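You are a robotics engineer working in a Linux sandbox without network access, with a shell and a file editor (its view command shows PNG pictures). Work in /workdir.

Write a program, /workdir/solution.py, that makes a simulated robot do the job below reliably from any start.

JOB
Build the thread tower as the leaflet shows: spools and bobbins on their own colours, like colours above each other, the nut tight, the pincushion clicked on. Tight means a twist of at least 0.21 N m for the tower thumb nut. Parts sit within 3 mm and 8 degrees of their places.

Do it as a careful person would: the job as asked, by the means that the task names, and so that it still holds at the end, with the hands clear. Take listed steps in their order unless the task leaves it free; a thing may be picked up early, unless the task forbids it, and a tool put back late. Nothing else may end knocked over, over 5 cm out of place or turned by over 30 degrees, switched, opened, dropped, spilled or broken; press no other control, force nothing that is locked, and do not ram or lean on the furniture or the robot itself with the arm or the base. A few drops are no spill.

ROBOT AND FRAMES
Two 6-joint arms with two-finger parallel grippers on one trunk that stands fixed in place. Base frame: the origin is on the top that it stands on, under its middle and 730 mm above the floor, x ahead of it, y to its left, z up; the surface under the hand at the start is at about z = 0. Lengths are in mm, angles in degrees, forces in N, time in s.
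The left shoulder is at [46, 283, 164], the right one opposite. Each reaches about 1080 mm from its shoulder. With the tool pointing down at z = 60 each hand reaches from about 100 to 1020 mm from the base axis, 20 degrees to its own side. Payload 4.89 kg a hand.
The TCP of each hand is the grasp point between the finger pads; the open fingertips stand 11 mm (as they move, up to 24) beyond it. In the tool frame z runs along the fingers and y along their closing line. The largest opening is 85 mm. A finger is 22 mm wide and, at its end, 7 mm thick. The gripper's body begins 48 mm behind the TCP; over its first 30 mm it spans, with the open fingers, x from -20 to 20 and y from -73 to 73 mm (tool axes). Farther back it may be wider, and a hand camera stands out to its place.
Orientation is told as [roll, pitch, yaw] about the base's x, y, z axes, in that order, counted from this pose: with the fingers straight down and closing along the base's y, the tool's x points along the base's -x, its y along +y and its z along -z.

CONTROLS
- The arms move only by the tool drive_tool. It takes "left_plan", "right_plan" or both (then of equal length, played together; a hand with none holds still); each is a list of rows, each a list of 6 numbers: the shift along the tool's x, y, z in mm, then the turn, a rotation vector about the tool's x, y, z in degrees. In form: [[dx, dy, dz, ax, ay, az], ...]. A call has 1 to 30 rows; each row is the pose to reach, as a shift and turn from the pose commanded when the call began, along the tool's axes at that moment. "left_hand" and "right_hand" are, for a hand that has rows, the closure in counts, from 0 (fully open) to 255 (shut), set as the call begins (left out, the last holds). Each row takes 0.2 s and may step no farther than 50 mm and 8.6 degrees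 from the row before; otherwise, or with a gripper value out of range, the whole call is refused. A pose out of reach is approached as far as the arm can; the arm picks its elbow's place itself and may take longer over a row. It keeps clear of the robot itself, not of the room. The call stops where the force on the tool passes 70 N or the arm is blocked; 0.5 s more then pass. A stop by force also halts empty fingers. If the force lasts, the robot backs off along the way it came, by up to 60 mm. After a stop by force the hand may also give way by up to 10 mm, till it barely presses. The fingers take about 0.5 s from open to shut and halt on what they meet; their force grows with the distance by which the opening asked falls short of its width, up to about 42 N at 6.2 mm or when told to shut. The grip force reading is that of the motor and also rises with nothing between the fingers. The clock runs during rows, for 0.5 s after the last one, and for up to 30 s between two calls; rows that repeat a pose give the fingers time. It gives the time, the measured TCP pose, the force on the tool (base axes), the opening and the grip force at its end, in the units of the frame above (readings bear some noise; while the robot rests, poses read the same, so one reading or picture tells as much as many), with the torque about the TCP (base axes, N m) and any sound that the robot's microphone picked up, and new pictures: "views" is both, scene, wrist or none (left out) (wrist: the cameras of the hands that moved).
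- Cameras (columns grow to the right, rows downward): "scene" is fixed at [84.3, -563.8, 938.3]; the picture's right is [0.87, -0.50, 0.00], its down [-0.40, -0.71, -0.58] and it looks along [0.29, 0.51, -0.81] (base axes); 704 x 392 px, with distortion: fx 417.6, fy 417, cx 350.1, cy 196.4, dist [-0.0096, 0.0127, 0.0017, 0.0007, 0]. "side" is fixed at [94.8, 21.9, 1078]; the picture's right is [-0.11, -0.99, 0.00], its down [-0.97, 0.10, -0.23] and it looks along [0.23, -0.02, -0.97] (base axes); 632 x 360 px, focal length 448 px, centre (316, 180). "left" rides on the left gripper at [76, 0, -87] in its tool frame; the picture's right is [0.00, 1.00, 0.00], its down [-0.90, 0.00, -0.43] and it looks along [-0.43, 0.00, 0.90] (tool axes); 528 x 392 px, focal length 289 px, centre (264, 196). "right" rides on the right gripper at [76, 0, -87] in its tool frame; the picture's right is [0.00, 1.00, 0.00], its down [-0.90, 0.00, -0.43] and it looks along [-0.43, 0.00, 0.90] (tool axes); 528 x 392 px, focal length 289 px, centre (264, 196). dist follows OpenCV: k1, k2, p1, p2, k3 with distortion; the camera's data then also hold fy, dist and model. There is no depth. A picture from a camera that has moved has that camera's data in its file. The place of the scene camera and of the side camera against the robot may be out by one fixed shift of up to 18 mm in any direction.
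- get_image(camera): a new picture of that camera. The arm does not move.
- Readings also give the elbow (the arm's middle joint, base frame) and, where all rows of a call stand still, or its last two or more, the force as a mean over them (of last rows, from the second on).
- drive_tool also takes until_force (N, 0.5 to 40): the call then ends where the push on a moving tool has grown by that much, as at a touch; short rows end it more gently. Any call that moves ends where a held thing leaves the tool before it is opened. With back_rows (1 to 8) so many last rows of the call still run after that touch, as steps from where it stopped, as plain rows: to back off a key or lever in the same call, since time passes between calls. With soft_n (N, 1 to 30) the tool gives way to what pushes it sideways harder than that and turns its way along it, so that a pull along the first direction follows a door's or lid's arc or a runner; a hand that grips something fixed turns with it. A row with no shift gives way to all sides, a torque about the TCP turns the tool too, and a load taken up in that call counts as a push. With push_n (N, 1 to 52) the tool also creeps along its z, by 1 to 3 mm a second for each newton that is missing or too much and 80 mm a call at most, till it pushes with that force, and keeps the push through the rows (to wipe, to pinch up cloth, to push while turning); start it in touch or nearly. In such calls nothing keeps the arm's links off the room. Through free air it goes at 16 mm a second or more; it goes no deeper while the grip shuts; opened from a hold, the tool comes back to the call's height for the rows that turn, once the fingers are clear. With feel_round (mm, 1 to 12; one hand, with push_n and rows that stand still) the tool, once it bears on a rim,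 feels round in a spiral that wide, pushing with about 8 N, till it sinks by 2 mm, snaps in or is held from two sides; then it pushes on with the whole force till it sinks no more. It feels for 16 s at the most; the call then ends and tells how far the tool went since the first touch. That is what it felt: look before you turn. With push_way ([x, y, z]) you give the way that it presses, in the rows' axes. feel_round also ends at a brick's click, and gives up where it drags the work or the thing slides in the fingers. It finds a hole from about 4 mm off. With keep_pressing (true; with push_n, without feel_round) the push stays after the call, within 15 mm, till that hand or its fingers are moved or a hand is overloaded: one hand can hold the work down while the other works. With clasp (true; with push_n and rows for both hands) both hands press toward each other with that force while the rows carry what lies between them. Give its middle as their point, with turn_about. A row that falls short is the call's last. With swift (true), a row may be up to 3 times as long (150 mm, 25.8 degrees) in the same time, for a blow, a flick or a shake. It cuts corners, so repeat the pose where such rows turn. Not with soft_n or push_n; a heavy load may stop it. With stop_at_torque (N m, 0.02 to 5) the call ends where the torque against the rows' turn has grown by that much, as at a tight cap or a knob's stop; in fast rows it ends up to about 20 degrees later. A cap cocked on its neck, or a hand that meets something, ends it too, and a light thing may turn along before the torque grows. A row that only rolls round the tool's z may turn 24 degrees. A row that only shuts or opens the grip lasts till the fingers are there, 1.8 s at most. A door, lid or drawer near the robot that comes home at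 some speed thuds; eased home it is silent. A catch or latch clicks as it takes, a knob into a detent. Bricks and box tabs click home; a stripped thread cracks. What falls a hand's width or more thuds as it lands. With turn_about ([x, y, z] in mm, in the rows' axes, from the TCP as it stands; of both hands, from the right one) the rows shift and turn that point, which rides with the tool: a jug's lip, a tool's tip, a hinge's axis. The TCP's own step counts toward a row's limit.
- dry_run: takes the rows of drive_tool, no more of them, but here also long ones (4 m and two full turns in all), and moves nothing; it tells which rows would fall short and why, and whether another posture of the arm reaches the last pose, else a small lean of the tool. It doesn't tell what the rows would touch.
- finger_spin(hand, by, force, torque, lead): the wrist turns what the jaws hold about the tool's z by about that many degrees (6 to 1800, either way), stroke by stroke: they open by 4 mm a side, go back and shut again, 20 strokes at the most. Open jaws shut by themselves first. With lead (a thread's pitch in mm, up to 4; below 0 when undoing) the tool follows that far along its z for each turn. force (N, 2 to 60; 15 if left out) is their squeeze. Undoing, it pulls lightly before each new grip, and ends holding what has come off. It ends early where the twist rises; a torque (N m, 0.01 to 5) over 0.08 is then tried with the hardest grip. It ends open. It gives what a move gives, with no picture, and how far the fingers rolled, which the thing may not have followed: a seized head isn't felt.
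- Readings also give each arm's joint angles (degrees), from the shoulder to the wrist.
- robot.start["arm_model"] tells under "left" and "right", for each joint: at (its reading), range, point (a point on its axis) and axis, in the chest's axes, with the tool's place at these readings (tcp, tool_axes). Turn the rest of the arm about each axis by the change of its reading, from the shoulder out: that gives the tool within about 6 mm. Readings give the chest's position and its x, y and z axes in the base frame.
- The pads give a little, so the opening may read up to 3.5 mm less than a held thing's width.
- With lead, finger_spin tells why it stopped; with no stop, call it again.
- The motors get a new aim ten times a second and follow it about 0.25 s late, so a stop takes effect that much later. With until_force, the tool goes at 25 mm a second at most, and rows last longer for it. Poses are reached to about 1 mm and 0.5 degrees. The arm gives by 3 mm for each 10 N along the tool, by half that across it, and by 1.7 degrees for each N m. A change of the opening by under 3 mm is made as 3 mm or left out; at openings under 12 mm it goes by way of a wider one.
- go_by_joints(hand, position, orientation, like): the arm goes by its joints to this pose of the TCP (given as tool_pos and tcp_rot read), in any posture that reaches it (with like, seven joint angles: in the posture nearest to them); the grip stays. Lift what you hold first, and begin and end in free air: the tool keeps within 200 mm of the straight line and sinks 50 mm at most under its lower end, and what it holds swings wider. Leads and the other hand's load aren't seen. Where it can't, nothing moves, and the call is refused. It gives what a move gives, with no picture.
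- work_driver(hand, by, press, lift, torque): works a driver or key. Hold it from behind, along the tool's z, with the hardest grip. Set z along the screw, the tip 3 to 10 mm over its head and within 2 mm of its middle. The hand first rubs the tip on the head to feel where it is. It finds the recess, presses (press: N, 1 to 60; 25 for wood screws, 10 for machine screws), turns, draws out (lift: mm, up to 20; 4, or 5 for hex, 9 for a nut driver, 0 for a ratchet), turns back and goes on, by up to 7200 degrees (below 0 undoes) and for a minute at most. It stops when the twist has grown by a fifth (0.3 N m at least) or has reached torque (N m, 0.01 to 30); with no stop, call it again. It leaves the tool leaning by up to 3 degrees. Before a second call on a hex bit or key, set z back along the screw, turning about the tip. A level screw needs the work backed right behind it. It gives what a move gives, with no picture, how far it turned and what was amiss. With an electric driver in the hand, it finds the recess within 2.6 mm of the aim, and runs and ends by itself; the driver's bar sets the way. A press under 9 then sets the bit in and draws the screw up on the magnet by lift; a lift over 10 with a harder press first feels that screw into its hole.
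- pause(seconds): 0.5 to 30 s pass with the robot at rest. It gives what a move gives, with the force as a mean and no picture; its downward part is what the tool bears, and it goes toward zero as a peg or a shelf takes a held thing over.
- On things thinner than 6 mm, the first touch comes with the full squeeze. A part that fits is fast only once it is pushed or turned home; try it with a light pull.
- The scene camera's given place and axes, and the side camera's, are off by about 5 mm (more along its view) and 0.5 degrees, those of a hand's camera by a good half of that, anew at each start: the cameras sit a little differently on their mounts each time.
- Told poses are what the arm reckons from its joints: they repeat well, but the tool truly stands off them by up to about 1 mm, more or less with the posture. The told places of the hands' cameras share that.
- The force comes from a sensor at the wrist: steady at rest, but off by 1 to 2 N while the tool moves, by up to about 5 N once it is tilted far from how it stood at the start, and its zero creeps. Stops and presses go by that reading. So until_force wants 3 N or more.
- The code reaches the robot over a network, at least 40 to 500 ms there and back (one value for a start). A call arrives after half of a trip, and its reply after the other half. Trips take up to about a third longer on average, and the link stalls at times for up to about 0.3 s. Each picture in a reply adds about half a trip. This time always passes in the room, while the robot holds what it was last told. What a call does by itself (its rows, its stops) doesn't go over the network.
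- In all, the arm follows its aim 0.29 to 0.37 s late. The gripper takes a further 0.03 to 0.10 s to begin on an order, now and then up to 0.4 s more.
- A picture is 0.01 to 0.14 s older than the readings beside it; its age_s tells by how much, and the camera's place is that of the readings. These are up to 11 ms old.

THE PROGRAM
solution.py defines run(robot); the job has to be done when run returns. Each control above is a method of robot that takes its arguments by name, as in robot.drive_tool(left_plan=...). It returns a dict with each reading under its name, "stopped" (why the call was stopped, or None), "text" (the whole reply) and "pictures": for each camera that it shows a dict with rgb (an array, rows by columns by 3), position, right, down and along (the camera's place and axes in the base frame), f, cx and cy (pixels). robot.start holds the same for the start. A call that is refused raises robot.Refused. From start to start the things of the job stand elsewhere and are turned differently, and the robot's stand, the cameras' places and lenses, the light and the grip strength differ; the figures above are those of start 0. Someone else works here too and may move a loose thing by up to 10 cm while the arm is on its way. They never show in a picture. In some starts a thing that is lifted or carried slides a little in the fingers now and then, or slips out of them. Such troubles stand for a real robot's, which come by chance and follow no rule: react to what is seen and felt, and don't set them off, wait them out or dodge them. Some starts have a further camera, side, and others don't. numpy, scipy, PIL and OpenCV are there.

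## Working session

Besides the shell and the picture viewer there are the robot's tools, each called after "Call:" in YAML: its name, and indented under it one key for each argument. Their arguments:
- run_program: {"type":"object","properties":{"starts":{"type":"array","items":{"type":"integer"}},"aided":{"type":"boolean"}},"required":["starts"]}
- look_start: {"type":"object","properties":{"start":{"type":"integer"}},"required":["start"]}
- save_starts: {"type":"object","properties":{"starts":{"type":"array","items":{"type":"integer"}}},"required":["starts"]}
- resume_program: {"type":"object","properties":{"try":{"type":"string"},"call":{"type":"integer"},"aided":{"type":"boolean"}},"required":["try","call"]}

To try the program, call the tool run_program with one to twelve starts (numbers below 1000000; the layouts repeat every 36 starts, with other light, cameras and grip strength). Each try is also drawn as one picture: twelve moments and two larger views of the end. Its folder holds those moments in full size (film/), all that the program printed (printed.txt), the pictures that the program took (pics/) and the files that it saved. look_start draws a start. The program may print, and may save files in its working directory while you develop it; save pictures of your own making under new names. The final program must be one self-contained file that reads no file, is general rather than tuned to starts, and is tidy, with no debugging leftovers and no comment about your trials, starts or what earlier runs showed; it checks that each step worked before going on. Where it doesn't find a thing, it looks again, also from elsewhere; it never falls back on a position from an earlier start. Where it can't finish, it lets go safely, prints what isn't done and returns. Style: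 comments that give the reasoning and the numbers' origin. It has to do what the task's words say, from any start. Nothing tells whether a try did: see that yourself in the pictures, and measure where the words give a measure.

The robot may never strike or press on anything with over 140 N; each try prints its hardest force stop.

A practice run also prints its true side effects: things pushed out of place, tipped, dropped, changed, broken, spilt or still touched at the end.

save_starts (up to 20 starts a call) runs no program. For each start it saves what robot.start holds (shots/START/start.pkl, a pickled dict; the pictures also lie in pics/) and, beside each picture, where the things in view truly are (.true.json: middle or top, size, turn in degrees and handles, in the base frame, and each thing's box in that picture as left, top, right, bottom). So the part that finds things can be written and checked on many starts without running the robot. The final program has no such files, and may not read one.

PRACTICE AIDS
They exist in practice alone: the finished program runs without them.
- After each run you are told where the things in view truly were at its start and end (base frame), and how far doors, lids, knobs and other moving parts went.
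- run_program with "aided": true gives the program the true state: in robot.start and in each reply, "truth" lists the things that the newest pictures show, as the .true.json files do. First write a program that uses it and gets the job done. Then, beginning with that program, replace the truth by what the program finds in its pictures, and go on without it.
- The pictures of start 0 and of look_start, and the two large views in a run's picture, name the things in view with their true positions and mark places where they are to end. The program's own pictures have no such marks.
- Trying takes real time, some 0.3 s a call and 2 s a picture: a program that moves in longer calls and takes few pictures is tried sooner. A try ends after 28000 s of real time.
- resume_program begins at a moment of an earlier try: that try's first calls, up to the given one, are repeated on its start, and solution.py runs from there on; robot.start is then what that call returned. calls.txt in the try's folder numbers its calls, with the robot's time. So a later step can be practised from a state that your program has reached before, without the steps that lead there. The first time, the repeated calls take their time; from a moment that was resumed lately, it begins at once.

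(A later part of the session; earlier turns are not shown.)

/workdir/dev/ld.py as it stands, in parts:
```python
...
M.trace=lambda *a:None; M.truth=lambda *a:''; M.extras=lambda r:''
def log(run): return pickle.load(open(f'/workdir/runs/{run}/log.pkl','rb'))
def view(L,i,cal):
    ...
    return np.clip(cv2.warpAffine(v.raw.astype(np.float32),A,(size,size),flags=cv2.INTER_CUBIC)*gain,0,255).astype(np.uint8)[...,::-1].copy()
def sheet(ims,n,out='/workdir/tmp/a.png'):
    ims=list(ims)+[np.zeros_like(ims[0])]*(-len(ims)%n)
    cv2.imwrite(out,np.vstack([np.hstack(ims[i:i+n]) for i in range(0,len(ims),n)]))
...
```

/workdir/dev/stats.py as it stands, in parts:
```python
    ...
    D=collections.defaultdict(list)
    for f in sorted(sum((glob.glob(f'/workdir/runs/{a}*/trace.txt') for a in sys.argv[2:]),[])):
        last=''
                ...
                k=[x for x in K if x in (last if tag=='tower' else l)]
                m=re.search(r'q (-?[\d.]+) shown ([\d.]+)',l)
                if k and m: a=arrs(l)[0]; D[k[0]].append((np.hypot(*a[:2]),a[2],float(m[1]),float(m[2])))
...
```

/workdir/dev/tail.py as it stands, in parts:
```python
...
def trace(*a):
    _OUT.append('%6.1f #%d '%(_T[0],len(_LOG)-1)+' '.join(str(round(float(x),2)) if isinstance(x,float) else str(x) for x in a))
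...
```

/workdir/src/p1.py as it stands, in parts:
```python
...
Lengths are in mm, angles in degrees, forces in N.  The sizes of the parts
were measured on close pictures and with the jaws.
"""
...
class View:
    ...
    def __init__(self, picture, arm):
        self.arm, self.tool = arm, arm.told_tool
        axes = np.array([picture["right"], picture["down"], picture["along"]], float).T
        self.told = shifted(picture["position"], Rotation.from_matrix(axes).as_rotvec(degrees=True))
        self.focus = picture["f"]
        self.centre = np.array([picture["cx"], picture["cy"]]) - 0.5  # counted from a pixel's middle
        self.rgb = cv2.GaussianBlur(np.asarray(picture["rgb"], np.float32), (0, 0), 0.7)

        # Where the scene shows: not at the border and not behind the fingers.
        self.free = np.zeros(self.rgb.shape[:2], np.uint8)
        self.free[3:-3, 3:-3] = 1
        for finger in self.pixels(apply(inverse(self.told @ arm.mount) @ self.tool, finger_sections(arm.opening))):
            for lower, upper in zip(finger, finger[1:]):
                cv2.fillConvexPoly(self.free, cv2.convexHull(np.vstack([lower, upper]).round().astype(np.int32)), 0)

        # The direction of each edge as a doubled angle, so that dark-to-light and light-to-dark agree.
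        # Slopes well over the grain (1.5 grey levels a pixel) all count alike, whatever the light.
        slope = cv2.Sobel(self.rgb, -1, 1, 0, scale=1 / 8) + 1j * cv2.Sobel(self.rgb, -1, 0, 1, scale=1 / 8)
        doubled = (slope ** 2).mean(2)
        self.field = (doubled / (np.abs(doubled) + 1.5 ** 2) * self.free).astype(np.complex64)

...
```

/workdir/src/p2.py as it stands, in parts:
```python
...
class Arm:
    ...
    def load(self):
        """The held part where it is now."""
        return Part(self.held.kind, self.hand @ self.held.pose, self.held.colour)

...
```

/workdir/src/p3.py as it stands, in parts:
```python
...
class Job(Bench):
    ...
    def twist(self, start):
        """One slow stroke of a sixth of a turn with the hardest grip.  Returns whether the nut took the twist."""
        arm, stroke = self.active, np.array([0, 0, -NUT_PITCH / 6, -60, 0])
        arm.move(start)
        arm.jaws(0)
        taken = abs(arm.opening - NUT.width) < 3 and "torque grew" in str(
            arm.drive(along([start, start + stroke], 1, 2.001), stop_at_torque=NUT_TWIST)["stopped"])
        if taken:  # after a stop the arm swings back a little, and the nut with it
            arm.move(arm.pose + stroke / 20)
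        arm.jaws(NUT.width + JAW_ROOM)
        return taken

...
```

```bash
cd /workdir && cat > dev/rep.py <<'E'
# rep.py RUN [pics]: one compact block a start, from trace.txt and log.pkl
import sys,glob,re,pickle,numpy as np,cv2
ims=[]
for d in sorted(glob.glob(f'/workdir/runs/{sys.argv[1]}*'),key=lambda d:int(d.split('start')[1])):
    T=[re.sub(r'\s+',' ',l).strip().replace('[ ','[').replace(' ]',']') for l in open(d+'/trace.txt')]
    L=pickle.load(open(d+'/log.pkl','rb'))
    q=lambda l:float(re.search(r' q (-?[\d.]+)',l).group(1)); sh=lambda l:float(re.search(r'shown ([\d.]+)',l).group(1))
    sel=lambda w:[l for l in T if len(l.split())>2 and l.split()[2]==w]
    mn=lambda w:'%s %.2f'%(w,min(map(q,sel(w)),default=9))
    heard=[(i,o['heard']) for i,(n,k,o) in enumerate(L) if isinstance(o,dict) and o.get('heard')]
    tw=[(o['stopped'] or '-')[11:17] for n,k,o in L if 'stop_at_torque' in k]
    print(d[14:],'|',mn('review'),'minshown %.2f'%min(map(sh,sel('review')),default=9),len(sel('review')),'|',mn('seat'),mn('tower'),mn('true'),'| twist',tw,'| heard',heard,'| pushed',len(sel('pushed')),'felt',[l.split()[1] for l in sel('felt')],'dry',len(sel('dry')),T[-1].split()[-2:])
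    for l in T:
        w=l.split()[2] if len(l.split())>2 else ''
        if w in ('TROUBLE','CRASH','doubt','gone','put','inspect','bad') or w=='true' and (abs(float(l.split()[4]))>2 or q(l)<.55): print('     ',l[:150 if w!='inspect' else 210])
    H=sel('hold')
    for a,b in zip(H[::2],H[1::2]):
        if q(b)-q(a)>0.13 or q(b)<0.6: print('     ',b[:130],'| stayed',q(a))
    if len(sys.argv)>2:
        P=[o for n,k,o in L if isinstance(o,dict) and o.get('pictures')]
        base=[l for l in sel('base')][-1]; c=np.array([float(x) for x in re.search(r'\[(.*?)\]',base).group(1).split()])+[0,0,105]
        for o in (P[-6],P[-4]):
            p=list(o['pictures'].values())[0]; v=np.array([p['right'],p['down'],p['along']])@(c-p['position']); u=v[:2]/v[2]*p['f']+[p['cx'],p['cy']]; k=100/(105*p['f']/v[2])
            im=cv2.warpAffine(np.array(p['rgb']),np.array([[-k,0,100+k*u[0]],[0,-k,100+k*u[1]]]),(200,200),flags=cv2.INTER_CUBIC)[...,::-1].copy()
            cv2.putText(im,d.split('start')[1],(3,14),0,.5,(255,0,255),2); ims.append(im)
if ims:
    n=min(8,len(ims)); ims+=[ims[0]*0]*(-len(ims)%n); cv2.imwrite('/workdir/tmp/a.png',np.vstack([np.hstack(ims[i:i+n]) for i in range(0,len(ims),n)]))
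E
python3 dev/rep.py 030 pics
```

```text
030_start7 | review 0.68 minshown 1.08 14 | seat 0.70 tower 0.70 true 0.63 | twist ['', '', '', 'row 6 '] | heard [(446, 'snap')] | pushed 10 felt [] dry 0 ['cpu', '34.27']
      343.6 #205 TROUBLE the blue bobbin has been moved
      382.7 #225 inspect bobbin [232.39 144.17 17.3] guess 0.62/90 ['0.88/0', '0.52/90', '0.43/90'] ['0.91/5', '0.55/80', '0.80/5', '0.80/163', '0.55/49'] [-0.08 0.2 -4.45] conv 0.23 TRUE [-0.3 -1.4 0.2] tilt 0
      308.4 #183 hold bobbin tier [-7.27 -0.09 3.76] [0.01 2.93 -0.47] q 0.34 shown 0.85 TRUE [-1.1 -0.1 -0.2] tilt 0 dyaw -4.0 | stayed 0.64
030_start8 | review 0.62 minshown 0.88 14 | seat 0.67 tower 0.66 true 0.61 | twist ['', '', '', 'row 4 '] | heard [(409, 'snap')] | pushed 1 felt [] dry 5 ['cpu', '29.57']
      525.0 #330 hold thumb nut [-0.4 -0.12 -0.14] [-0. -1.17 0.] q 0.85 shown 0.89 | stayed 0.71
      758.6 #389 hold thimble [6.04 0.11 -9.97] [0. 10.36 -0.] q 0.57 shown 0.94 | stayed 0.82
030_start11 | review 0.58 minshown 1.02 14 | seat 0.66 tower 0.65 true 0.58 | twist ['', '', '', 'row 8 '] | heard [(463, 'snap')] | pushed 10 felt [] dry 14 ['cpu', '36.2']
      103.0 #70 TROUBLE the purple spool has been moved
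      136.2 #89 inspect spool [298. 281.52 30.] guess 0.78/0 ['0.81/0', '0.28/0', '0.28/90'] ['0.80/0', '0.29/3', '0.31/66'] [-0.27 -0.53 0.] conv 0.16 TRUE [-1.7 -2. 0.] tilt 0
      338.2 #220 true up 2.5 -2.7 q 0.81 TRUE [-1.4 -1.1 -0.4] tilt 0 dyaw -0.3
      782.5 #440 doubt thimble [0.42 0.34 0.] q 0.44 shown 1.00
030_start13 | review 0.61 minshown 1.08 14 | seat 0.57 tower 0.64 true 0.56 | twist ['', '', '', 'row 14'] | heard [(424, 'snap')] | pushed 1 felt [] dry 0 ['cpu', '31.19']
      302.6 #182 true up 3.0 -2.7 q 0.88 TRUE [-0.5 1.1 -0.6] tilt 0 dyaw -0.3
      778.0 #390 hold thimble [1.01 -0.09 6.62] [0. 7.01 -0.] q 0.45 shown 0.74 | stayed 0.81
```

View /workdir/tmp/a.png

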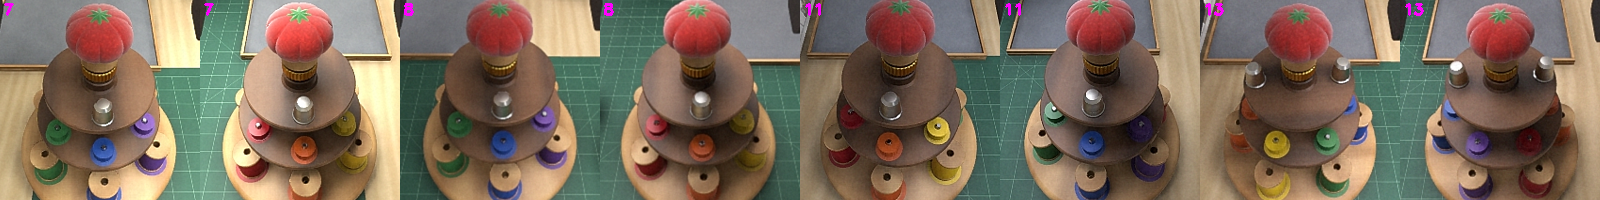

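```bash
cd /workdir && wc -l src/*.py dev/*.py dev/*.sh && cat src/p1.py
```

```text
   615 src/p1.py
   284 src/p2.py
   738 src/p3.py
    26 dev/a1.py
    60 dev/a2.py
    18 dev/a3.py
    12 dev/basemove.py
    17 dev/e1.py
    14 dev/e10.py
    32 dev/e2.py
    26 dev/e3.py
    38 dev/e4.py
    34 dev/e5.py
    16 dev/e6.py
    13 dev/e7.py
    25 dev/e8.py
    20 dev/e9.py
     5 dev/ed.py
    23 dev/elib.py
    17 dev/fake.py
    16 dev/hops.py
    34 dev/ld.py
    11 dev/mont.py
    26 dev/nutx.py
   437 dev/p1_old.py
    19 dev/pics.py
    27 dev/rep.py
    12 dev/slides.py
    17 dev/stats.py
    20 dev/t1.py
    19 dev/t2.py
    20 dev/t2b.py
    19 dev/t3.py
    22 dev/t4.py
    18 dev/t5.py
    23 dev/t6.py
    30 dev/t7.py
    19 dev/t8.py
    33 dev/tail.py
    70 dev/v0.py
    11 dev/viz.py
    43 dev/x_drop.py
    22 dev/x_side.py
    30 dev/xlib.py
    30 dev/ylib.py
     5 dev/build.sh
     1 dev/show.sh
     3 dev/tr.sh
  3070 total
"""Build the thread tower with two arms, guided by the two hand cameras.

Lengths are in mm, angles in degrees, forces in N.  The sizes of the parts
were measured on close pictures and with the jaws.
"""
from dataclasses import dataclass

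import cv2
import numpy as np
from scipy.spatial.transform import Rotation


# ---------------------------------------------------------------- the parts

@dataclass(frozen=True, eq=False)
class Kind:
    """The shape of a part.  Heights count from its foot."""
    name: str
    count: int
    body: tuple              # stacked cylinders (radius, top) that enclose it
    rims: tuple = ()         # (radius, height, arc seen from above, arc seen from below): edges round its axis
    flanks: tuple = ()       # (radius, height, radius, height): straight sides
    dome: tuple = None       # (radius, height, half thickness) of a flattened ball
    spots: tuple = None      # (how many, distance from the axis, radius, height) of discs or peg tops
    pegs: tuple = None       # (radius, top) of the peg on each spot
    width: float = 0.0       # what the jaws read when they hold it
    tip: float = 0.0         # height at which the fingertips take it
    falls: tuple = ()        # tilts at which it can come to rest after a fall
    two_ended: bool = False  # the same either way up

    @property
    def radius(self):
        return max(radius for radius, _ in self.body)

    @property
    def height(self):
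        return self.body[-1][1]

    @property
    def band(self):
        """The heights between which the jaws can hold it."""
        return self.body[-2][1] if len(self.body) > 1 else 0, self.height

    def underside(self, tilt):
        """How far its lowest point lies below its middle at a tilt."""
        cos, sin = np.cos(np.radians(tilt)), np.sin(np.radians(tilt))
        rings = [(self.body[0][0], 0, 0), self.dome or (0, 0, 0)] + [(*rim[:2], 0) for rim in self.rims]
        return max(np.hypot(radius * sin, bulge * cos) + (self.height / 2 - z) * cos for radius, z, bulge in rings)


# Arcs of a rim, counted from the side that faces the camera.
ALL, FAR, NEAR, NONE = (0, 360), (80, 280), (-60, 60), (0, 0)


def tube_ends(radius, bore, height, arc=ALL):
    return (radius, height, arc, NEAR), (bore, height, ALL, NONE), (radius, 0, NEAR, arc), (bore, 0, NONE, ALL)


BASE = Kind("base", 1, ((100, 22), (7, 154), (4, 186)), spots=(6, 70, 20, 22), pegs=(3, 55))
SPOOL = Kind("spool", 6, ((16, 46),), width=31.3, tip=24, falls=(90,), two_ended=True,
             rims=tube_ends(15.7, 3.75, 46) + ((15, 3, NEAR, NONE), (15, 43, NONE, NEAR)),
             flanks=((15, 5, 15, 41),))
BOBBIN = Kind("bobbin", 6, ((10.3, 11.7),), width=20.2, tip=2, falls=(90,), two_ended=True,
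              rims=tube_ends(10.25, 3.05, 11.7, FAR), flanks=((9.8, 2, 9.8, 9.7),))
LONG = Kind("long column", 1, ((14, 64),), width=26.6, tip=44, falls=(90,), two_ended=True,
            rims=tube_ends(13.8, 7.35, 64),
            flanks=((13.9, 4, 13, 18), (11.6, 28, 11.6, 36), (13, 46, 13.9, 60)))
SHORT = Kind("short column", 1, ((14, 28),), width=27.2, tip=10, falls=(90,), two_ended=True,
             rims=tube_ends(13.8, 7.35, 28), flanks=((14, 3, 14, 25),))
TIER = Kind("bobbin tier", 1, ((66, 8), (17, 26)), width=33.6, tip=10.5,
            rims=((16, 26, FAR, NONE),), spots=(6, 50, 13, 8), pegs=(2.4, 23))
TOP = Kind("thimble tier", 1, ((52, 6), (15, 19)), width=29.5, tip=9,
           rims=((52, 6, FAR, NONE), (52, 0, NEAR, NONE), (14.4, 18, ALL, NONE), (6.5, 18, ALL, NONE)),
           spots=(2, 39, 4.2, 19), pegs=(4.5, 19))
NUT = Kind("thumb nut", 1, ((8.5, 4), (14.8, 14)), width=29.0, tip=3, falls=(90, 180),
           rims=((14.8, 14, ALL, NEAR), (4, 14, ALL, NONE), (14.8, 4, NEAR, ALL),
                 (8.5, 0, NONE, ALL), (4, 0, NONE, ALL)),
           flanks=((14.8, 5, 14.8, 13),))
THIMBLE = Kind("thimble", 2, ((9.4, 22),), width=17.0, tip=3, falls=(97, 180),
               rims=((5.1, 21.7, ALL, NEAR), (9.2, 0.3, NEAR, NEAR), (7.6, 0, NONE, ALL)),
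               flanks=((8.3, 4, 7.2, 17),))
CUSHION = Kind("pincushion", 1, ((15.2, 13), (26, 47)), width=50.0, tip=15, falls=(70, 180),
               rims=((15.2, 0, NEAR, ALL), (4.5, 0, NONE, ALL), (15.2, 14, NEAR, NEAR)),
               flanks=((15.2, 1, 15.2, 12),), dome=(25.4, 29, 18))
LOOSE_KINDS = (TIER, TOP, SPOOL, LONG, SHORT, NUT, BOBBIN, CUSHION, THIMBLE)

# The colours counter-clockwise round the base and the tier, with their hues.
COLOURS = ("orange", "yellow", "green", "blue", "purple", "red")
HUES = np.array([18, 47, 125, 223, 266, 357])
LEVELS = (0.0, 7.0)  # a part stands on the table or on a tray's floor
RIM_TOP = 14.0       # of a tray


# ----------------------------------------------------------------- geometry

UP = np.array([0.0, 0.0, 1.0])
inverse, norm = np.linalg.inv, np.linalg.norm


def frame(place=(0, 0, 0), yaw=0.0, lean=0.0):
    """One or many 4 x 4 frames, turned about z by yaw and then about their own y by lean."""
    cos, sin = (function(np.radians(lean))[..., None] for function in (np.cos, np.sin))
    result = np.tile(np.eye(4), np.shape(place)[:-1] + (1, 1))
    result[..., :3, 0] = cos * heading(yaw) - sin * UP
    result[..., :3, 1] = heading(yaw + 90)
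    result[..., :3, 2] = sin * heading(yaw) + cos * UP
    result[..., :3, 3] = place
    return result


def shifted(shift, turn=(0, 0, 0)):
    """A 4 x 4 pose from a shift and a rotation vector."""
    pose = np.eye(4)
    pose[:3, :3] = cv2.Rodrigues(np.radians(np.asarray(turn, float)))[0]
    pose[:3, 3] = shift
    return pose


def apply(pose, points):
    """Points carried by one frame, or by each of many."""
    shift = pose[..., None, :3, 3] if np.ndim(points) > 1 else pose[..., :3, 3]
    return np.asarray(points, float) @ np.swapaxes(pose[..., :3, :3], -1, -2) + shift


def heading(angle):
    angle = np.radians(angle)
    return np.stack([np.cos(angle), np.sin(angle), np.zeros_like(angle)], -1)


def azimuth(vector):
    return np.degrees(np.arctan2(vector[..., 1], vector[..., 0]))


def wrapped(angle, period=360):
    return (angle + period / 2) % period - period / 2


def rim_edge(radius, height, arc=ALL):
    """Points, about 2 mm apart, and tangents of a circle's arc."""
    count = int(np.clip(radius * np.radians(arc[1] - arc[0]) / 2, 16 * (arc[1] - arc[0]) / 360, 28))
    angles = np.interp(np.arange(count) + 0.5, [0, count], arc)
    return np.stack([radius * heading(angles) + height * UP, heading(angles + 90)])


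def with_dome(edges, radius, height, bulge, eye):
    """Add a dome's outline to the edges that it doesn't hide.  Stretched to a unit ball, it shows a circle."""
    scale = np.array([radius, radius, bulge])
    sight, points = (eye - height * UP) / scale, (edges[0] - height * UP) / scale
    far = norm(sight)
    circle = rim_edge(radius, 0) / radius @ frame(lean=90 - azimuth(sight[::2]))[:3, :3].T * np.sqrt(1 - far ** -2)
    circle[0] += sight / far ** 2 + height * UP / scale
    ways = (sight - points) / norm(sight - points, axis=1, keepdims=True)
    passes = norm(points - np.minimum((points * ways).sum(1, keepdims=True), 0) * ways, axis=1)
    return np.concatenate([edges[:, passes > 0.99], circle * scale], 1)


def flank_edges(low_radius, low, high_radius, high, eye):
    """Points and tangents of the two lines along which the eye grazes a cone."""
    at_eye = low_radius + (high_radius - low_radius) * (eye[2] - low) / (high - low)
    angle = np.degrees(np.arccos(np.clip(at_eye / (norm(eye[:2]) + 1e-6), -1, 1)))
    lines = []
    for way in heading(np.array([angle, -angle])):
        start, end = way * low_radius + [0, 0, low], way * high_radius + [0, 0, high]
        points = np.linspace(start, end, int(np.clip((high - low) / 2.5, 3, 10)))
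        lines.append(np.stack([points, np.broadcast_to(end - start, points.shape)]))
    return np.concatenate(lines, 1)


def outline(kind, eye):
    """The edges of a part as [points, tangents], seen from eye; all in the part's frame."""
    ahead = np.array([norm(eye[:2]), 0, eye[2]])
    edges = [np.zeros((2, 0, 3))] + [flank_edges(*flank, ahead) for flank in kind.flanks]
    for radius, height, *arcs in kind.rims:
        edge_on = radius * abs(eye[2] - height) < 1.5 * norm(eye)  # its two sides then merge into one line
        edges.append(rim_edge(radius, height, min(arcs, key=np.ptp) if edge_on else arcs[int(eye[2] < height)]))
    edges = np.concatenate(edges, 1)
    if kind.dome:
        edges = with_dome(edges, *kind.dome, ahead)
    edges = [edges @ frame(yaw=azimuth(eye))[:3, :3].T]
    if kind.spots:
        count, distance, radius, height = kind.spots
        for index in range(count):
            edges.append(rim_edge(radius, height))
            edges[-1][0] += distance * heading(360 / count * index)
    return np.concatenate(edges, 1)


def hidden(points, eye, cylinders):
    """Which points lie behind one of the upright cylinders (x, y, radius, bottom, top)."""
    sight = eye - points
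    behind = np.zeros(len(points), bool)
    for x, y, radius, bottom, top in cylinders:
        enter, leave = np.sort(np.clip((np.array([[bottom], [top]]) - points[:, 2]) / sight[:, 2], 0, 1), 0)
        offset = [x, y] - points[:, :2]
        nearest = np.clip((offset * sight[:, :2]).sum(1) / (sight[:, :2] ** 2).sum(1), enter, leave)
        behind |= (leave > enter + 0.01) & (norm(offset - nearest[:, None] * sight[:, :2], axis=1) < radius + 1)
    return behind


def fingertip(opening):
    """How far the fingertips stand beyond the TCP: they swing on links 57.5 mm long."""
    return np.sqrt(57.5 ** 2 - (opening / 2 - 5.7) ** 2) - 33


def finger_sections(opening):
    """Corners of cross-sections of both fingers in the tool frame: [finger, section, corner]."""
    pad, tip = opening / 2, fingertip(opening)
    sections = ((tip, 11, pad, pad + 7), (tip - 15, 11, pad, pad + 8), (tip - 30, 11, pad, pad + 13),
                (tip - 40, 14, pad, pad + 25), (tip - 50, 19.5, pad - 2, pad + 31), (-62, 19.5, 8, 73))
    return np.array([[[(x, side * y, z) for x in (-half, half) for y in (inner, outer)]
                      for z, half, inner, outer in sections] for side in (-1, 1)])


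# ----------------------------------------------------------------- pictures

class View:
    """One picture of a hand camera, ready for matching outlines."""

    def __init__(self, picture, arm):
        self.arm, self.tool = arm, arm.told_tool
        axes = np.array([picture["right"], picture["down"], picture["along"]], float).T
        self.told = shifted(picture["position"], Rotation.from_matrix(axes).as_rotvec(degrees=True))
        self.focus = picture["f"]
        self.centre = np.array([picture["cx"], picture["cy"]]) - 0.5  # counted from a pixel's middle
        self.rgb = cv2.GaussianBlur(np.asarray(picture["rgb"], np.float32), (0, 0), 0.7)

        # Where the scene shows: not at the border and not behind the fingers.
        self.free = np.zeros(self.rgb.shape[:2], np.uint8)
        self.free[3:-3, 3:-3] = 1
        for finger in self.pixels(apply(inverse(self.told @ arm.mount) @ self.tool, finger_sections(arm.opening))):
            for lower, upper in zip(finger, finger[1:]):
                cv2.fillConvexPoly(self.free, cv2.convexHull(np.vstack([lower, upper]).round().astype(np.int32)), 0)

        # The direction of each edge as a doubled angle, so that dark-to-light and light-to-dark agree.
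        # Slopes well over the grain (1.5 grey levels a pixel) all count alike, whatever the light.
        slope = cv2.Sobel(self.rgb, -1, 1, 0, scale=1 / 8) + 1j * cv2.Sobel(self.rgb, -1, 0, 1, scale=1 / 8)
        doubled = (slope ** 2).mean(2)
        self.field = (doubled / (np.abs(doubled) + 1.5 ** 2) * self.free).astype(np.complex64)

    @property
    def pose(self):
        return shifted(self.arm.offset) @ self.told @ self.arm.mount

    @property
    def eye(self):
        return self.pose[:3, 3]

    def pixels(self, seen):
        """Pixels of points given in the camera's frame."""
        return self.centre + self.focus * seen[..., :2] / np.maximum(seen[..., 2:], 1)

    def cells(self, column, row):
        height, width = self.free.shape
        return (np.clip(row + 0.5, 0, height - 1).astype(np.int32) * width
                + np.clip(column + 0.5, 0, width - 1).astype(np.int32))

    def shows(self, points, cylinders=()):
        pixels = self.pixels(apply(inverse(self.pose), points))
        return (self.free.take(self.cells(*pixels.T)) > 0) & ~hidden(points, self.eye, cylinders)

    def colours(self, points, cylinders=()):
        pixels = self.pixels(apply(inverse(self.pose), points[self.shows(points, cylinders)]))
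        return self.rgb.reshape(-1, 3)[self.cells(*pixels.T)]

    def agreement(self, poses, edges):
        """For many poses at once: how much of the outline runs along edges, and how much is in view."""
        to_camera = (inverse(self.pose)[:3] @ poses).astype(np.float32)
        points = np.c_[edges[0], np.ones(edges.shape[1])].T.astype(np.float32)
        tangents = edges[1].T.astype(np.float32)
        x, y, z = (to_camera[:, axis] @ points for axis in range(3))
        dx, dy, dz = (to_camera[:, axis, :3] @ tangents for axis in range(3))
        x, y = x / np.maximum(z, 1), y / np.maximum(z, 1)
        dx, dy = dx - x * dz, dy - y * dz
        cells = self.cells(x * self.focus + float(self.centre[0]), y * self.focus + float(self.centre[1]))
        field = self.field.take(cells)
        along = (field.real * (dy * dy - dx * dx) - field.imag * 2 * dx * dy) / (dx * dx + dy * dy + 1e-9)
        return along.mean(1), self.free.take(cells).mean(1)

    def nearest_edges(self, pixels, normals, reach):
        """Distance along each normal to the best edge within reach, and how clear that edge is (0 to 1)."""
        steps = np.arange(-reach - 0.75, reach + 0.76, 0.25)
        profile = 0
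        for aside in (-0.8, 0, 0.8):
            spots = (pixels + aside * normals[:, ::-1] * [-1, 1])[:, None] + steps[:, None] * normals[:, None]
            profile = profile + cv2.remap(self.rgb, spots.astype(np.float32), None, cv2.INTER_CUBIC,
< truncated lines 336-365 >
...poses[index], outlines[index][0] + ahead * outlines[index][1]))
                          for index in used])

    for span in np.geomspace(reach, 1.5, 5):
        pixels = project(numbers)
        normals = (project(numbers, 0.001) - pixels)[:, ::-1] * [1, -1]
        normals /= norm(normals, axis=1, keepdims=True) + 1e-12
        distance, clarity = np.hstack([views[index].nearest_edges(*piece, span) for index, *piece
                                       in zip(used, np.split(pixels, ends), np.split(normals, ends))])
        slopes = np.stack([((project(numbers + 0.01 * unit) - pixels) * normals).sum(1) / 0.01
                           for unit in np.eye(len(numbers))], 1)
        step = np.zeros(len(numbers))
        for scale in span / np.array([1, 2, 3, 4, 4]):
            # An edge is good to half a pixel; one far from what the others say hardly counts.
            weight = clarity / (1 + ((distance - slopes @ step) / scale) ** 2) ** 2 / 0.5 ** 2
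            step = np.linalg.solve(slopes.T @ (slopes * weight[:, None]) + np.diag(spread ** -2),
                                   slopes.T @ (weight * distance) - numbers / spread ** 2)
        numbers += step
    # Clutter offers a near edge to many points, but only the real thing has them all run the right way.
    met = clarity * np.exp(-0.5 * ((distance - slopes @ step) / 0.8) ** 2)
    along = np.hstack([views[index].across(*piece) for index, *piece
                       in zip(used, np.split(project(numbers), ends), np.split(normals, ends))])
    return numbers, float(np.mean(met + along) / 2)


@dataclass(eq=False)
class Part:
    kind: Kind
    pose: np.ndarray      # frame at the middle of its foot; x points to the orange disc or to a peg
    colour: int = None
    quality: float = 0.0  # how well its outline matched
    shown: float = 0.0    # how many whole views of it that rests on

    @property
    def place(self):
        return self.pose[:3, 3]

    @property
    def middle(self):
        return apply(self.pose, self.kind.height / 2 * UP)

    @property
    def yaw(self):
        return azimuth(self.pose[:3, 0])

    @property
    def tilt(self):
        return np.degrees(np.arctan2(norm(self.pose[:2, 2]), self.pose[2, 2]))

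    @property
    def upright(self):
        return self.tilt < 8

    @property
    def bottom(self):
        return self.middle[2] - self.kind.underside(self.tilt)

    @property
    def top(self):
        return self.middle[2] + self.kind.underside(180 - self.tilt)

    @property
    def name(self):
        return self.kind.name if self.colour is None else f"{COLOURS[self.colour]} {self.kind.name}"

    def spot(self, index, height):
        count, distance, _, _ = self.kind.spots
        return apply(self.pose, distance * heading(360 / count * index) + height * UP)

    def cylinders(self):
        """Upright cylinders (x, y, radius, bottom, top) that enclose the part and its pegs."""
        if self.tilt > 20:
            radius = np.hypot(self.kind.radius, self.kind.height / 6)
            thirds = apply(self.pose, np.outer([1, 3, 5], self.kind.height / 6 * UP))
            return [(x, y, radius, self.bottom, self.top) for x, y, _ in thirds]
        x, y, z = self.place
        tops = [top for _, top in self.kind.body]
        result = [(x, y, radius, z + bottom, z + top) for (radius, top), bottom in zip(self.kind.body, [0] + tops)]
        if self.kind.spots:
            radius, top = self.kind.pegs
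            result += [(*self.spot(index, 0)[:2], radius, z + tops[0], z + top) for index in range(self.kind.spots[0])]
        return result


def cylinders_of(parts, but=None):
    return [cylinder for part in parts if part is not but for cylinder in part.cylinders()]


def visible_outline(group, view, others):
    """What the view can show of some parts' outlines, in the first part's frame, and its share of the whole."""
    pieces, whole = [], 0
    for part in group:
        edges = outline(part.kind, apply(inverse(part.pose), view.eye))
        whole += edges.shape[1]
        points, tangents = edges[:, view.shows(apply(part.pose, edges[0]), cylinders_of(others, part))]
        to_first = inverse(group[0].pose) @ part.pose
        pieces.append(np.stack([apply(to_first, points), tangents @ to_first[:3, :3].T]))
    edges = np.concatenate(pieces, 1)
    return edges, edges.shape[1] / whole


def measure(part, views, others=(), riders=(), axes=None, spread=(5, 5, 0, 0, 0, 5), reach=4.0):
    """The part as the views show it, starting from where it is believed to be.

    It may shift along and turn about the given axes (else the robot's, through its middle) by about spread.
    Riders move with it and lend their outlines; others may hide some of it.
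    """
    outlines, shares = zip(*(visible_outline([part, *riders], view, others) for view in views))
    axes = frame(part.middle) if axes is None else axes
    cameras, inner = [inverse(view.pose) @ axes for view in views], inverse(axes) @ part.pose
    spread = np.array(spread, float)
    if not part.kind.spots and abs(part.tilt - 90) > 70:
        spread[5] = 0  # a round part on its end shows no turn
    freedoms = np.eye(6)[spread > 0]

    def moved(numbers):
        return shifted(*(numbers @ freedoms).reshape(2, 3)) @ inner

    numbers, quality = fit_outlines(views, outlines, lambda numbers: cameras @ moved(numbers), spread[spread > 0], reach)
    return Part(part.kind, axes @ moved(numbers), part.colour, quality, sum(shares))


def score(agreements):
    """One figure from several views' agreements with an outline.  Little seen, little score."""
    total, shown = np.sum(agreements, 0)
    return (total / (shown + 0.5)).astype(np.float32)


def round_agreement(kind, view, places, axis):
    """A view's agreement with a round part at many places.  Its outline depends only on the slant of the sight."""
    sight = view.eye - places
    across = np.cross(axis, sight) + 1e-6
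    far = norm(across, axis=1)
    poses = frame(places)
    poses[:, :3, 1], poses[:, :3, 2] = across / far[:, None], axis
    poses[:, :3, 0] = np.cross(poses[:, :3, 1], axis)
    slants = 8 * np.round(np.degrees(np.arctan2(far, sight @ axis)) / 8)
    result = np.zeros((2, len(places)))
    for slant in np.unique(slants):
        alike = slants == slant
        eye = norm(sight[alike], axis=1).mean() * frame(lean=slant)[:3, 2]
        result[:, alike] = view.agreement(poses[alike], outline(kind, eye))
    return result


def square(centre, half):
    return centre[:2] - half, centre[:2] + half


def grid(area, pitch, height):
    """Points at one height that cover an area (low corner, high corner)."""
    xs, ys = (np.arange(low, high + pitch, pitch) for low, high in zip(*area))
    return np.stack(np.broadcast_arrays(xs[:, None], ys, height), -1).astype(float)


def crowds(kind, tilt, middles, others):
    """Whether a part with its middle there would take up the room of one of the others."""
    half = kind.radius if abs(tilt - 90) > 70 else min(kind.radius, kind.height / 2)
    heights, crowded = middles[..., 2], np.zeros(middles.shape[:-1], bool)
    for x, y, radius, bottom, top in cylinders_of(others):
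        beside = np.hypot(middles[..., 0] - x, middles[..., 1] - y) > max(half, radius) + 0.3 * min(half, radius)
        crowded |= ~beside & (heights > bottom - 3) & (heights - kind.underside(tilt) < top - 3)
    return crowded


def peaks(kind, views, area, level, tilt, count, others):
    """The poses in an area's free places where a round part, resting at a tilt, agrees best with all views.

    The level that it rests on is a height, or a function that gives the height at each place.
    """
    points = grid(area, np.clip(kind.radius / 6, 1.5, 2.5), kind.underside(tilt))
    points[..., 2] += level(points) if callable(level) else level
    middles = points.reshape(-1, 3)
    yaws = np.arange(0.0, (180 if kind.two_ended else 360) if tilt % 180 else 1, 12)
    axes = frame(np.zeros((len(yaws), 3)), yaws, tilt)[:, :3, 2]
    scores = np.array([score([round_agreement(kind, view, middles - kind.height / 2 * axis, axis) for view in views])
                       for axis in axes])
    turns, scores = scores.argmax(0), scores.max(0)
    scores[scores < cv2.dilate(scores.reshape(points.shape[:2]), np.ones((7, 7))).ravel()] = 0
    scores[crowds(kind, tilt, middles, others)] = 0
    best = np.argsort(-scores)[:min(count, (scores > 0.15).sum())]
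    return frame(middles[best] - kind.height / 2 * axes[turns[best]], yaws[turns[best]], tilt)


def candidates(kind, views, area, others=(), levels=LEVELS, tilts=(0,), count=None):
    """Likely parts of a kind in an area, the best first."""
    poses = []
    for level in levels:
        if not kind.spots:
            poses += [pose for tilt in tilts
                      for pose in peaks(kind, views, area, level, tilt, count or kind.count + 3, others)]
            continue
        # Find one colour disc, or else the rims, and then try every turn about that place.
        spots, distance, radius, height = kind.spots
        rims, distance = (((radius, height, ALL, NONE),), distance) if spots == 6 else (kind.rims, 0)
        seed, wider = Kind("seed", 1, (rims[0][:2],), rims), (area[0] - distance, area[1] + distance)
        seeds = peaks(seed, views, wider, level, 0, 2 * spots, others)[:, :3, 3]
        if len(seeds):
            yaws = np.tile(np.arange(0.0, 360, 2), len(seeds))
            tries = frame(np.repeat(seeds, 180, 0) - distance * heading(yaws), yaws)
            poses.append(tries[score([view.agreement(tries, outline(kind, 300 * UP)) for view in views]).argmax()])
    return sorted((measure(Part(kind, pose), views, others) for pose in poses), key=lambda part: -part.quality)


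def hue_of(colours):
    """Hue and saturation of some pixels.  Glare washes colours out, so the purest half decides."""
    if len(colours) < 4:
        return 0.0, 0.0
    hue, saturation, _ = cv2.cvtColor(colours[None] / 255, cv2.COLOR_RGB2HSV)[0].T
    hue = hue[saturation >= np.median(saturation)]
    return float(hue[np.abs(wrapped(hue[:, None] - hue)).sum(1).argmin()]), float(np.median(saturation))


def tint(part, views, others=()):
    """Hue and saturation of a part's side, if it is a spool or lies there, and else of its upper end."""
    kind, colours = part.kind, [np.zeros((0, 3), np.float32)]
    for view in views:
        eye = apply(inverse(part.pose), view.eye)
        if kind is not SPOOL and abs(part.tilt - 90) > 45:
            points = 0.6 * kind.radius * heading(np.arange(0, 360, 20)) + (kind.height - 1) * (eye[2] > 0) * UP
        elif norm(eye[:2]) > 0.25 * eye[2]:
            points = np.vstack([0.9 * kind.radius * heading(azimuth(eye) + np.arange(-40, 41, 16)) + z * UP
                                for z in kind.height * np.array([0.26, 0.43, 0.6])])
        else:
            continue  # from straight above only the spool's wood shows
        colours.append(view.colours(apply(part.pose, points), cylinders_of(others, part)))
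    return hue_of(np.vstack(colours))


def turn_to_orange(part, views, others=()):
    """Turn the frame of the base or the tier by sixths, so that its x points to the orange disc."""
    _, _, radius, height = part.kind.spots
    ring = 0.87 * radius * heading(np.arange(0, 360, 15))
    hues, purity = np.transpose([
        hue_of(np.vstack([view.colours(part.spot(index, height) + ring, cylinders_of(others, part)) for view in views]))
        for index in range(6)])
    misfits = [np.abs(wrapped(hues - np.roll(HUES, turn))) @ purity for turn in range(6)]
    part.pose = part.pose @ frame(yaw=60.0 * np.argmin(misfits))


def contrast(part, views):
    """How much the colour of a small part differs from nearly all that surrounds it, as a log ratio."""
    found = [0.0]
    for view in views:
        ring = heading(np.arange(0, 360, 20)) @ view.pose[:3, :3].T
        inner, outer = (view.colours(part.middle + points) for points in (np.vstack([1.5 * ring, 4 * ring]), 16 * ring))
        if len(inner) > 20 and len(outer) > 9:
            found.append(np.percentile(norm(np.log((inner.mean(0) + 10) / (outer + 10)), axis=1), 15))
    return np.median(found[1:] or found)


def conviction(part, views, others):
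    """How far the evidence for a measured part exceeds what clutter gives: over 0, it is really there.

    Real parts match by 0.75 and more, clutter by under 0.6.  The mirroring thimble matches less well, but
    nothing else of its shape is without colour.  A small fallen part shows few edges, but stands out as a patch.
    """
    evidence = part.quality - 0.65 if part.shown > 1.2 else -1.0
    if part.kind is THIMBLE:
        saturation = tint(part, views, others)[1]
        evidence += 0.26 * part.upright - saturation * (0.5 if saturation < 0.5 else 1)
    if part.kind in (BOBBIN, THIMBLE) and not part.upright:
        evidence += 0.8 * min(contrast(part, views), 0.5) - 0.05
    return evidence


def find_tray(views, area):
    """The corners of a tray's floor: the largest patch that has the grey of the area's middle."""
    points = grid(area, 2.0, LEVELS[1])
    places = points.reshape(-1, 3)
    shown = [np.flatnonzero(view.shows(places)) for view in views]
    cells = np.hstack(shown)
    ratios = np.diff(np.log(np.vstack([view.colours(places) for view in views]) + 5))  # the same in light and shade
    grey = np.median(ratios[norm(places[cells] - places.mean(0), axis=1) < 110], 0)
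    votes = np.bincount(cells, (norm(ratios - grey, axis=1) < 0.14) - 0.49, len(places)).reshape(points.shape[:2])
    patches = cv2.morphologyEx((votes > 0).astype(np.uint8), cv2.MORPH_OPEN, np.ones((5, 5)))
    contours = cv2.findContours(patches, cv2.RETR_EXTERNAL, cv2.CHAIN_APPROX_SIMPLE)[0]
    boxes = [box for box in map(cv2.minAreaRect, contours) if all(200 < 2.0 * side < 330 for side in box[1])]
    return points[0, 0, :2] + 2.0 * cv2.boxPoints(boxes[0])[:, ::-1] if boxes else None


def calibrate(arm, views, base):
    """Find how the camera really sits on the hand: so that all views agree on the base's six discs.

    The mount is told to about 3 mm (more along the view) and 0.3 degrees; each posture
    adds a few tenths of a mm of its own.  Returns the base as this arm sees it.
    """
    outlines = [visible_outline([base], view, ())[0] for view in views]
    cameras = np.array([view.pose for view in views])

    def moved(numbers, posture=0):
        return frame(base.place + [*numbers[6:8], 0] + posture, base.yaw + numbers[8])

    def to_cameras(numbers):
        return inverse(cameras @ shifted(numbers[:3], numbers[3:6])) @ moved(numbers, numbers[9:].reshape(-1, 3))

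    spread = [3, 3, 5, 0.3, 0.3, 0.3, 10, 10, 5] + [0.25] * 3 * len(views)
    numbers, quality = fit_outlines(views, outlines, to_cameras, spread, 9.0)
    if quality > 0.7:
        arm.mount = arm.mount @ shifted(numbers[:3], numbers[3:6])
    return Part(BASE, moved(numbers), quality=quality)
```

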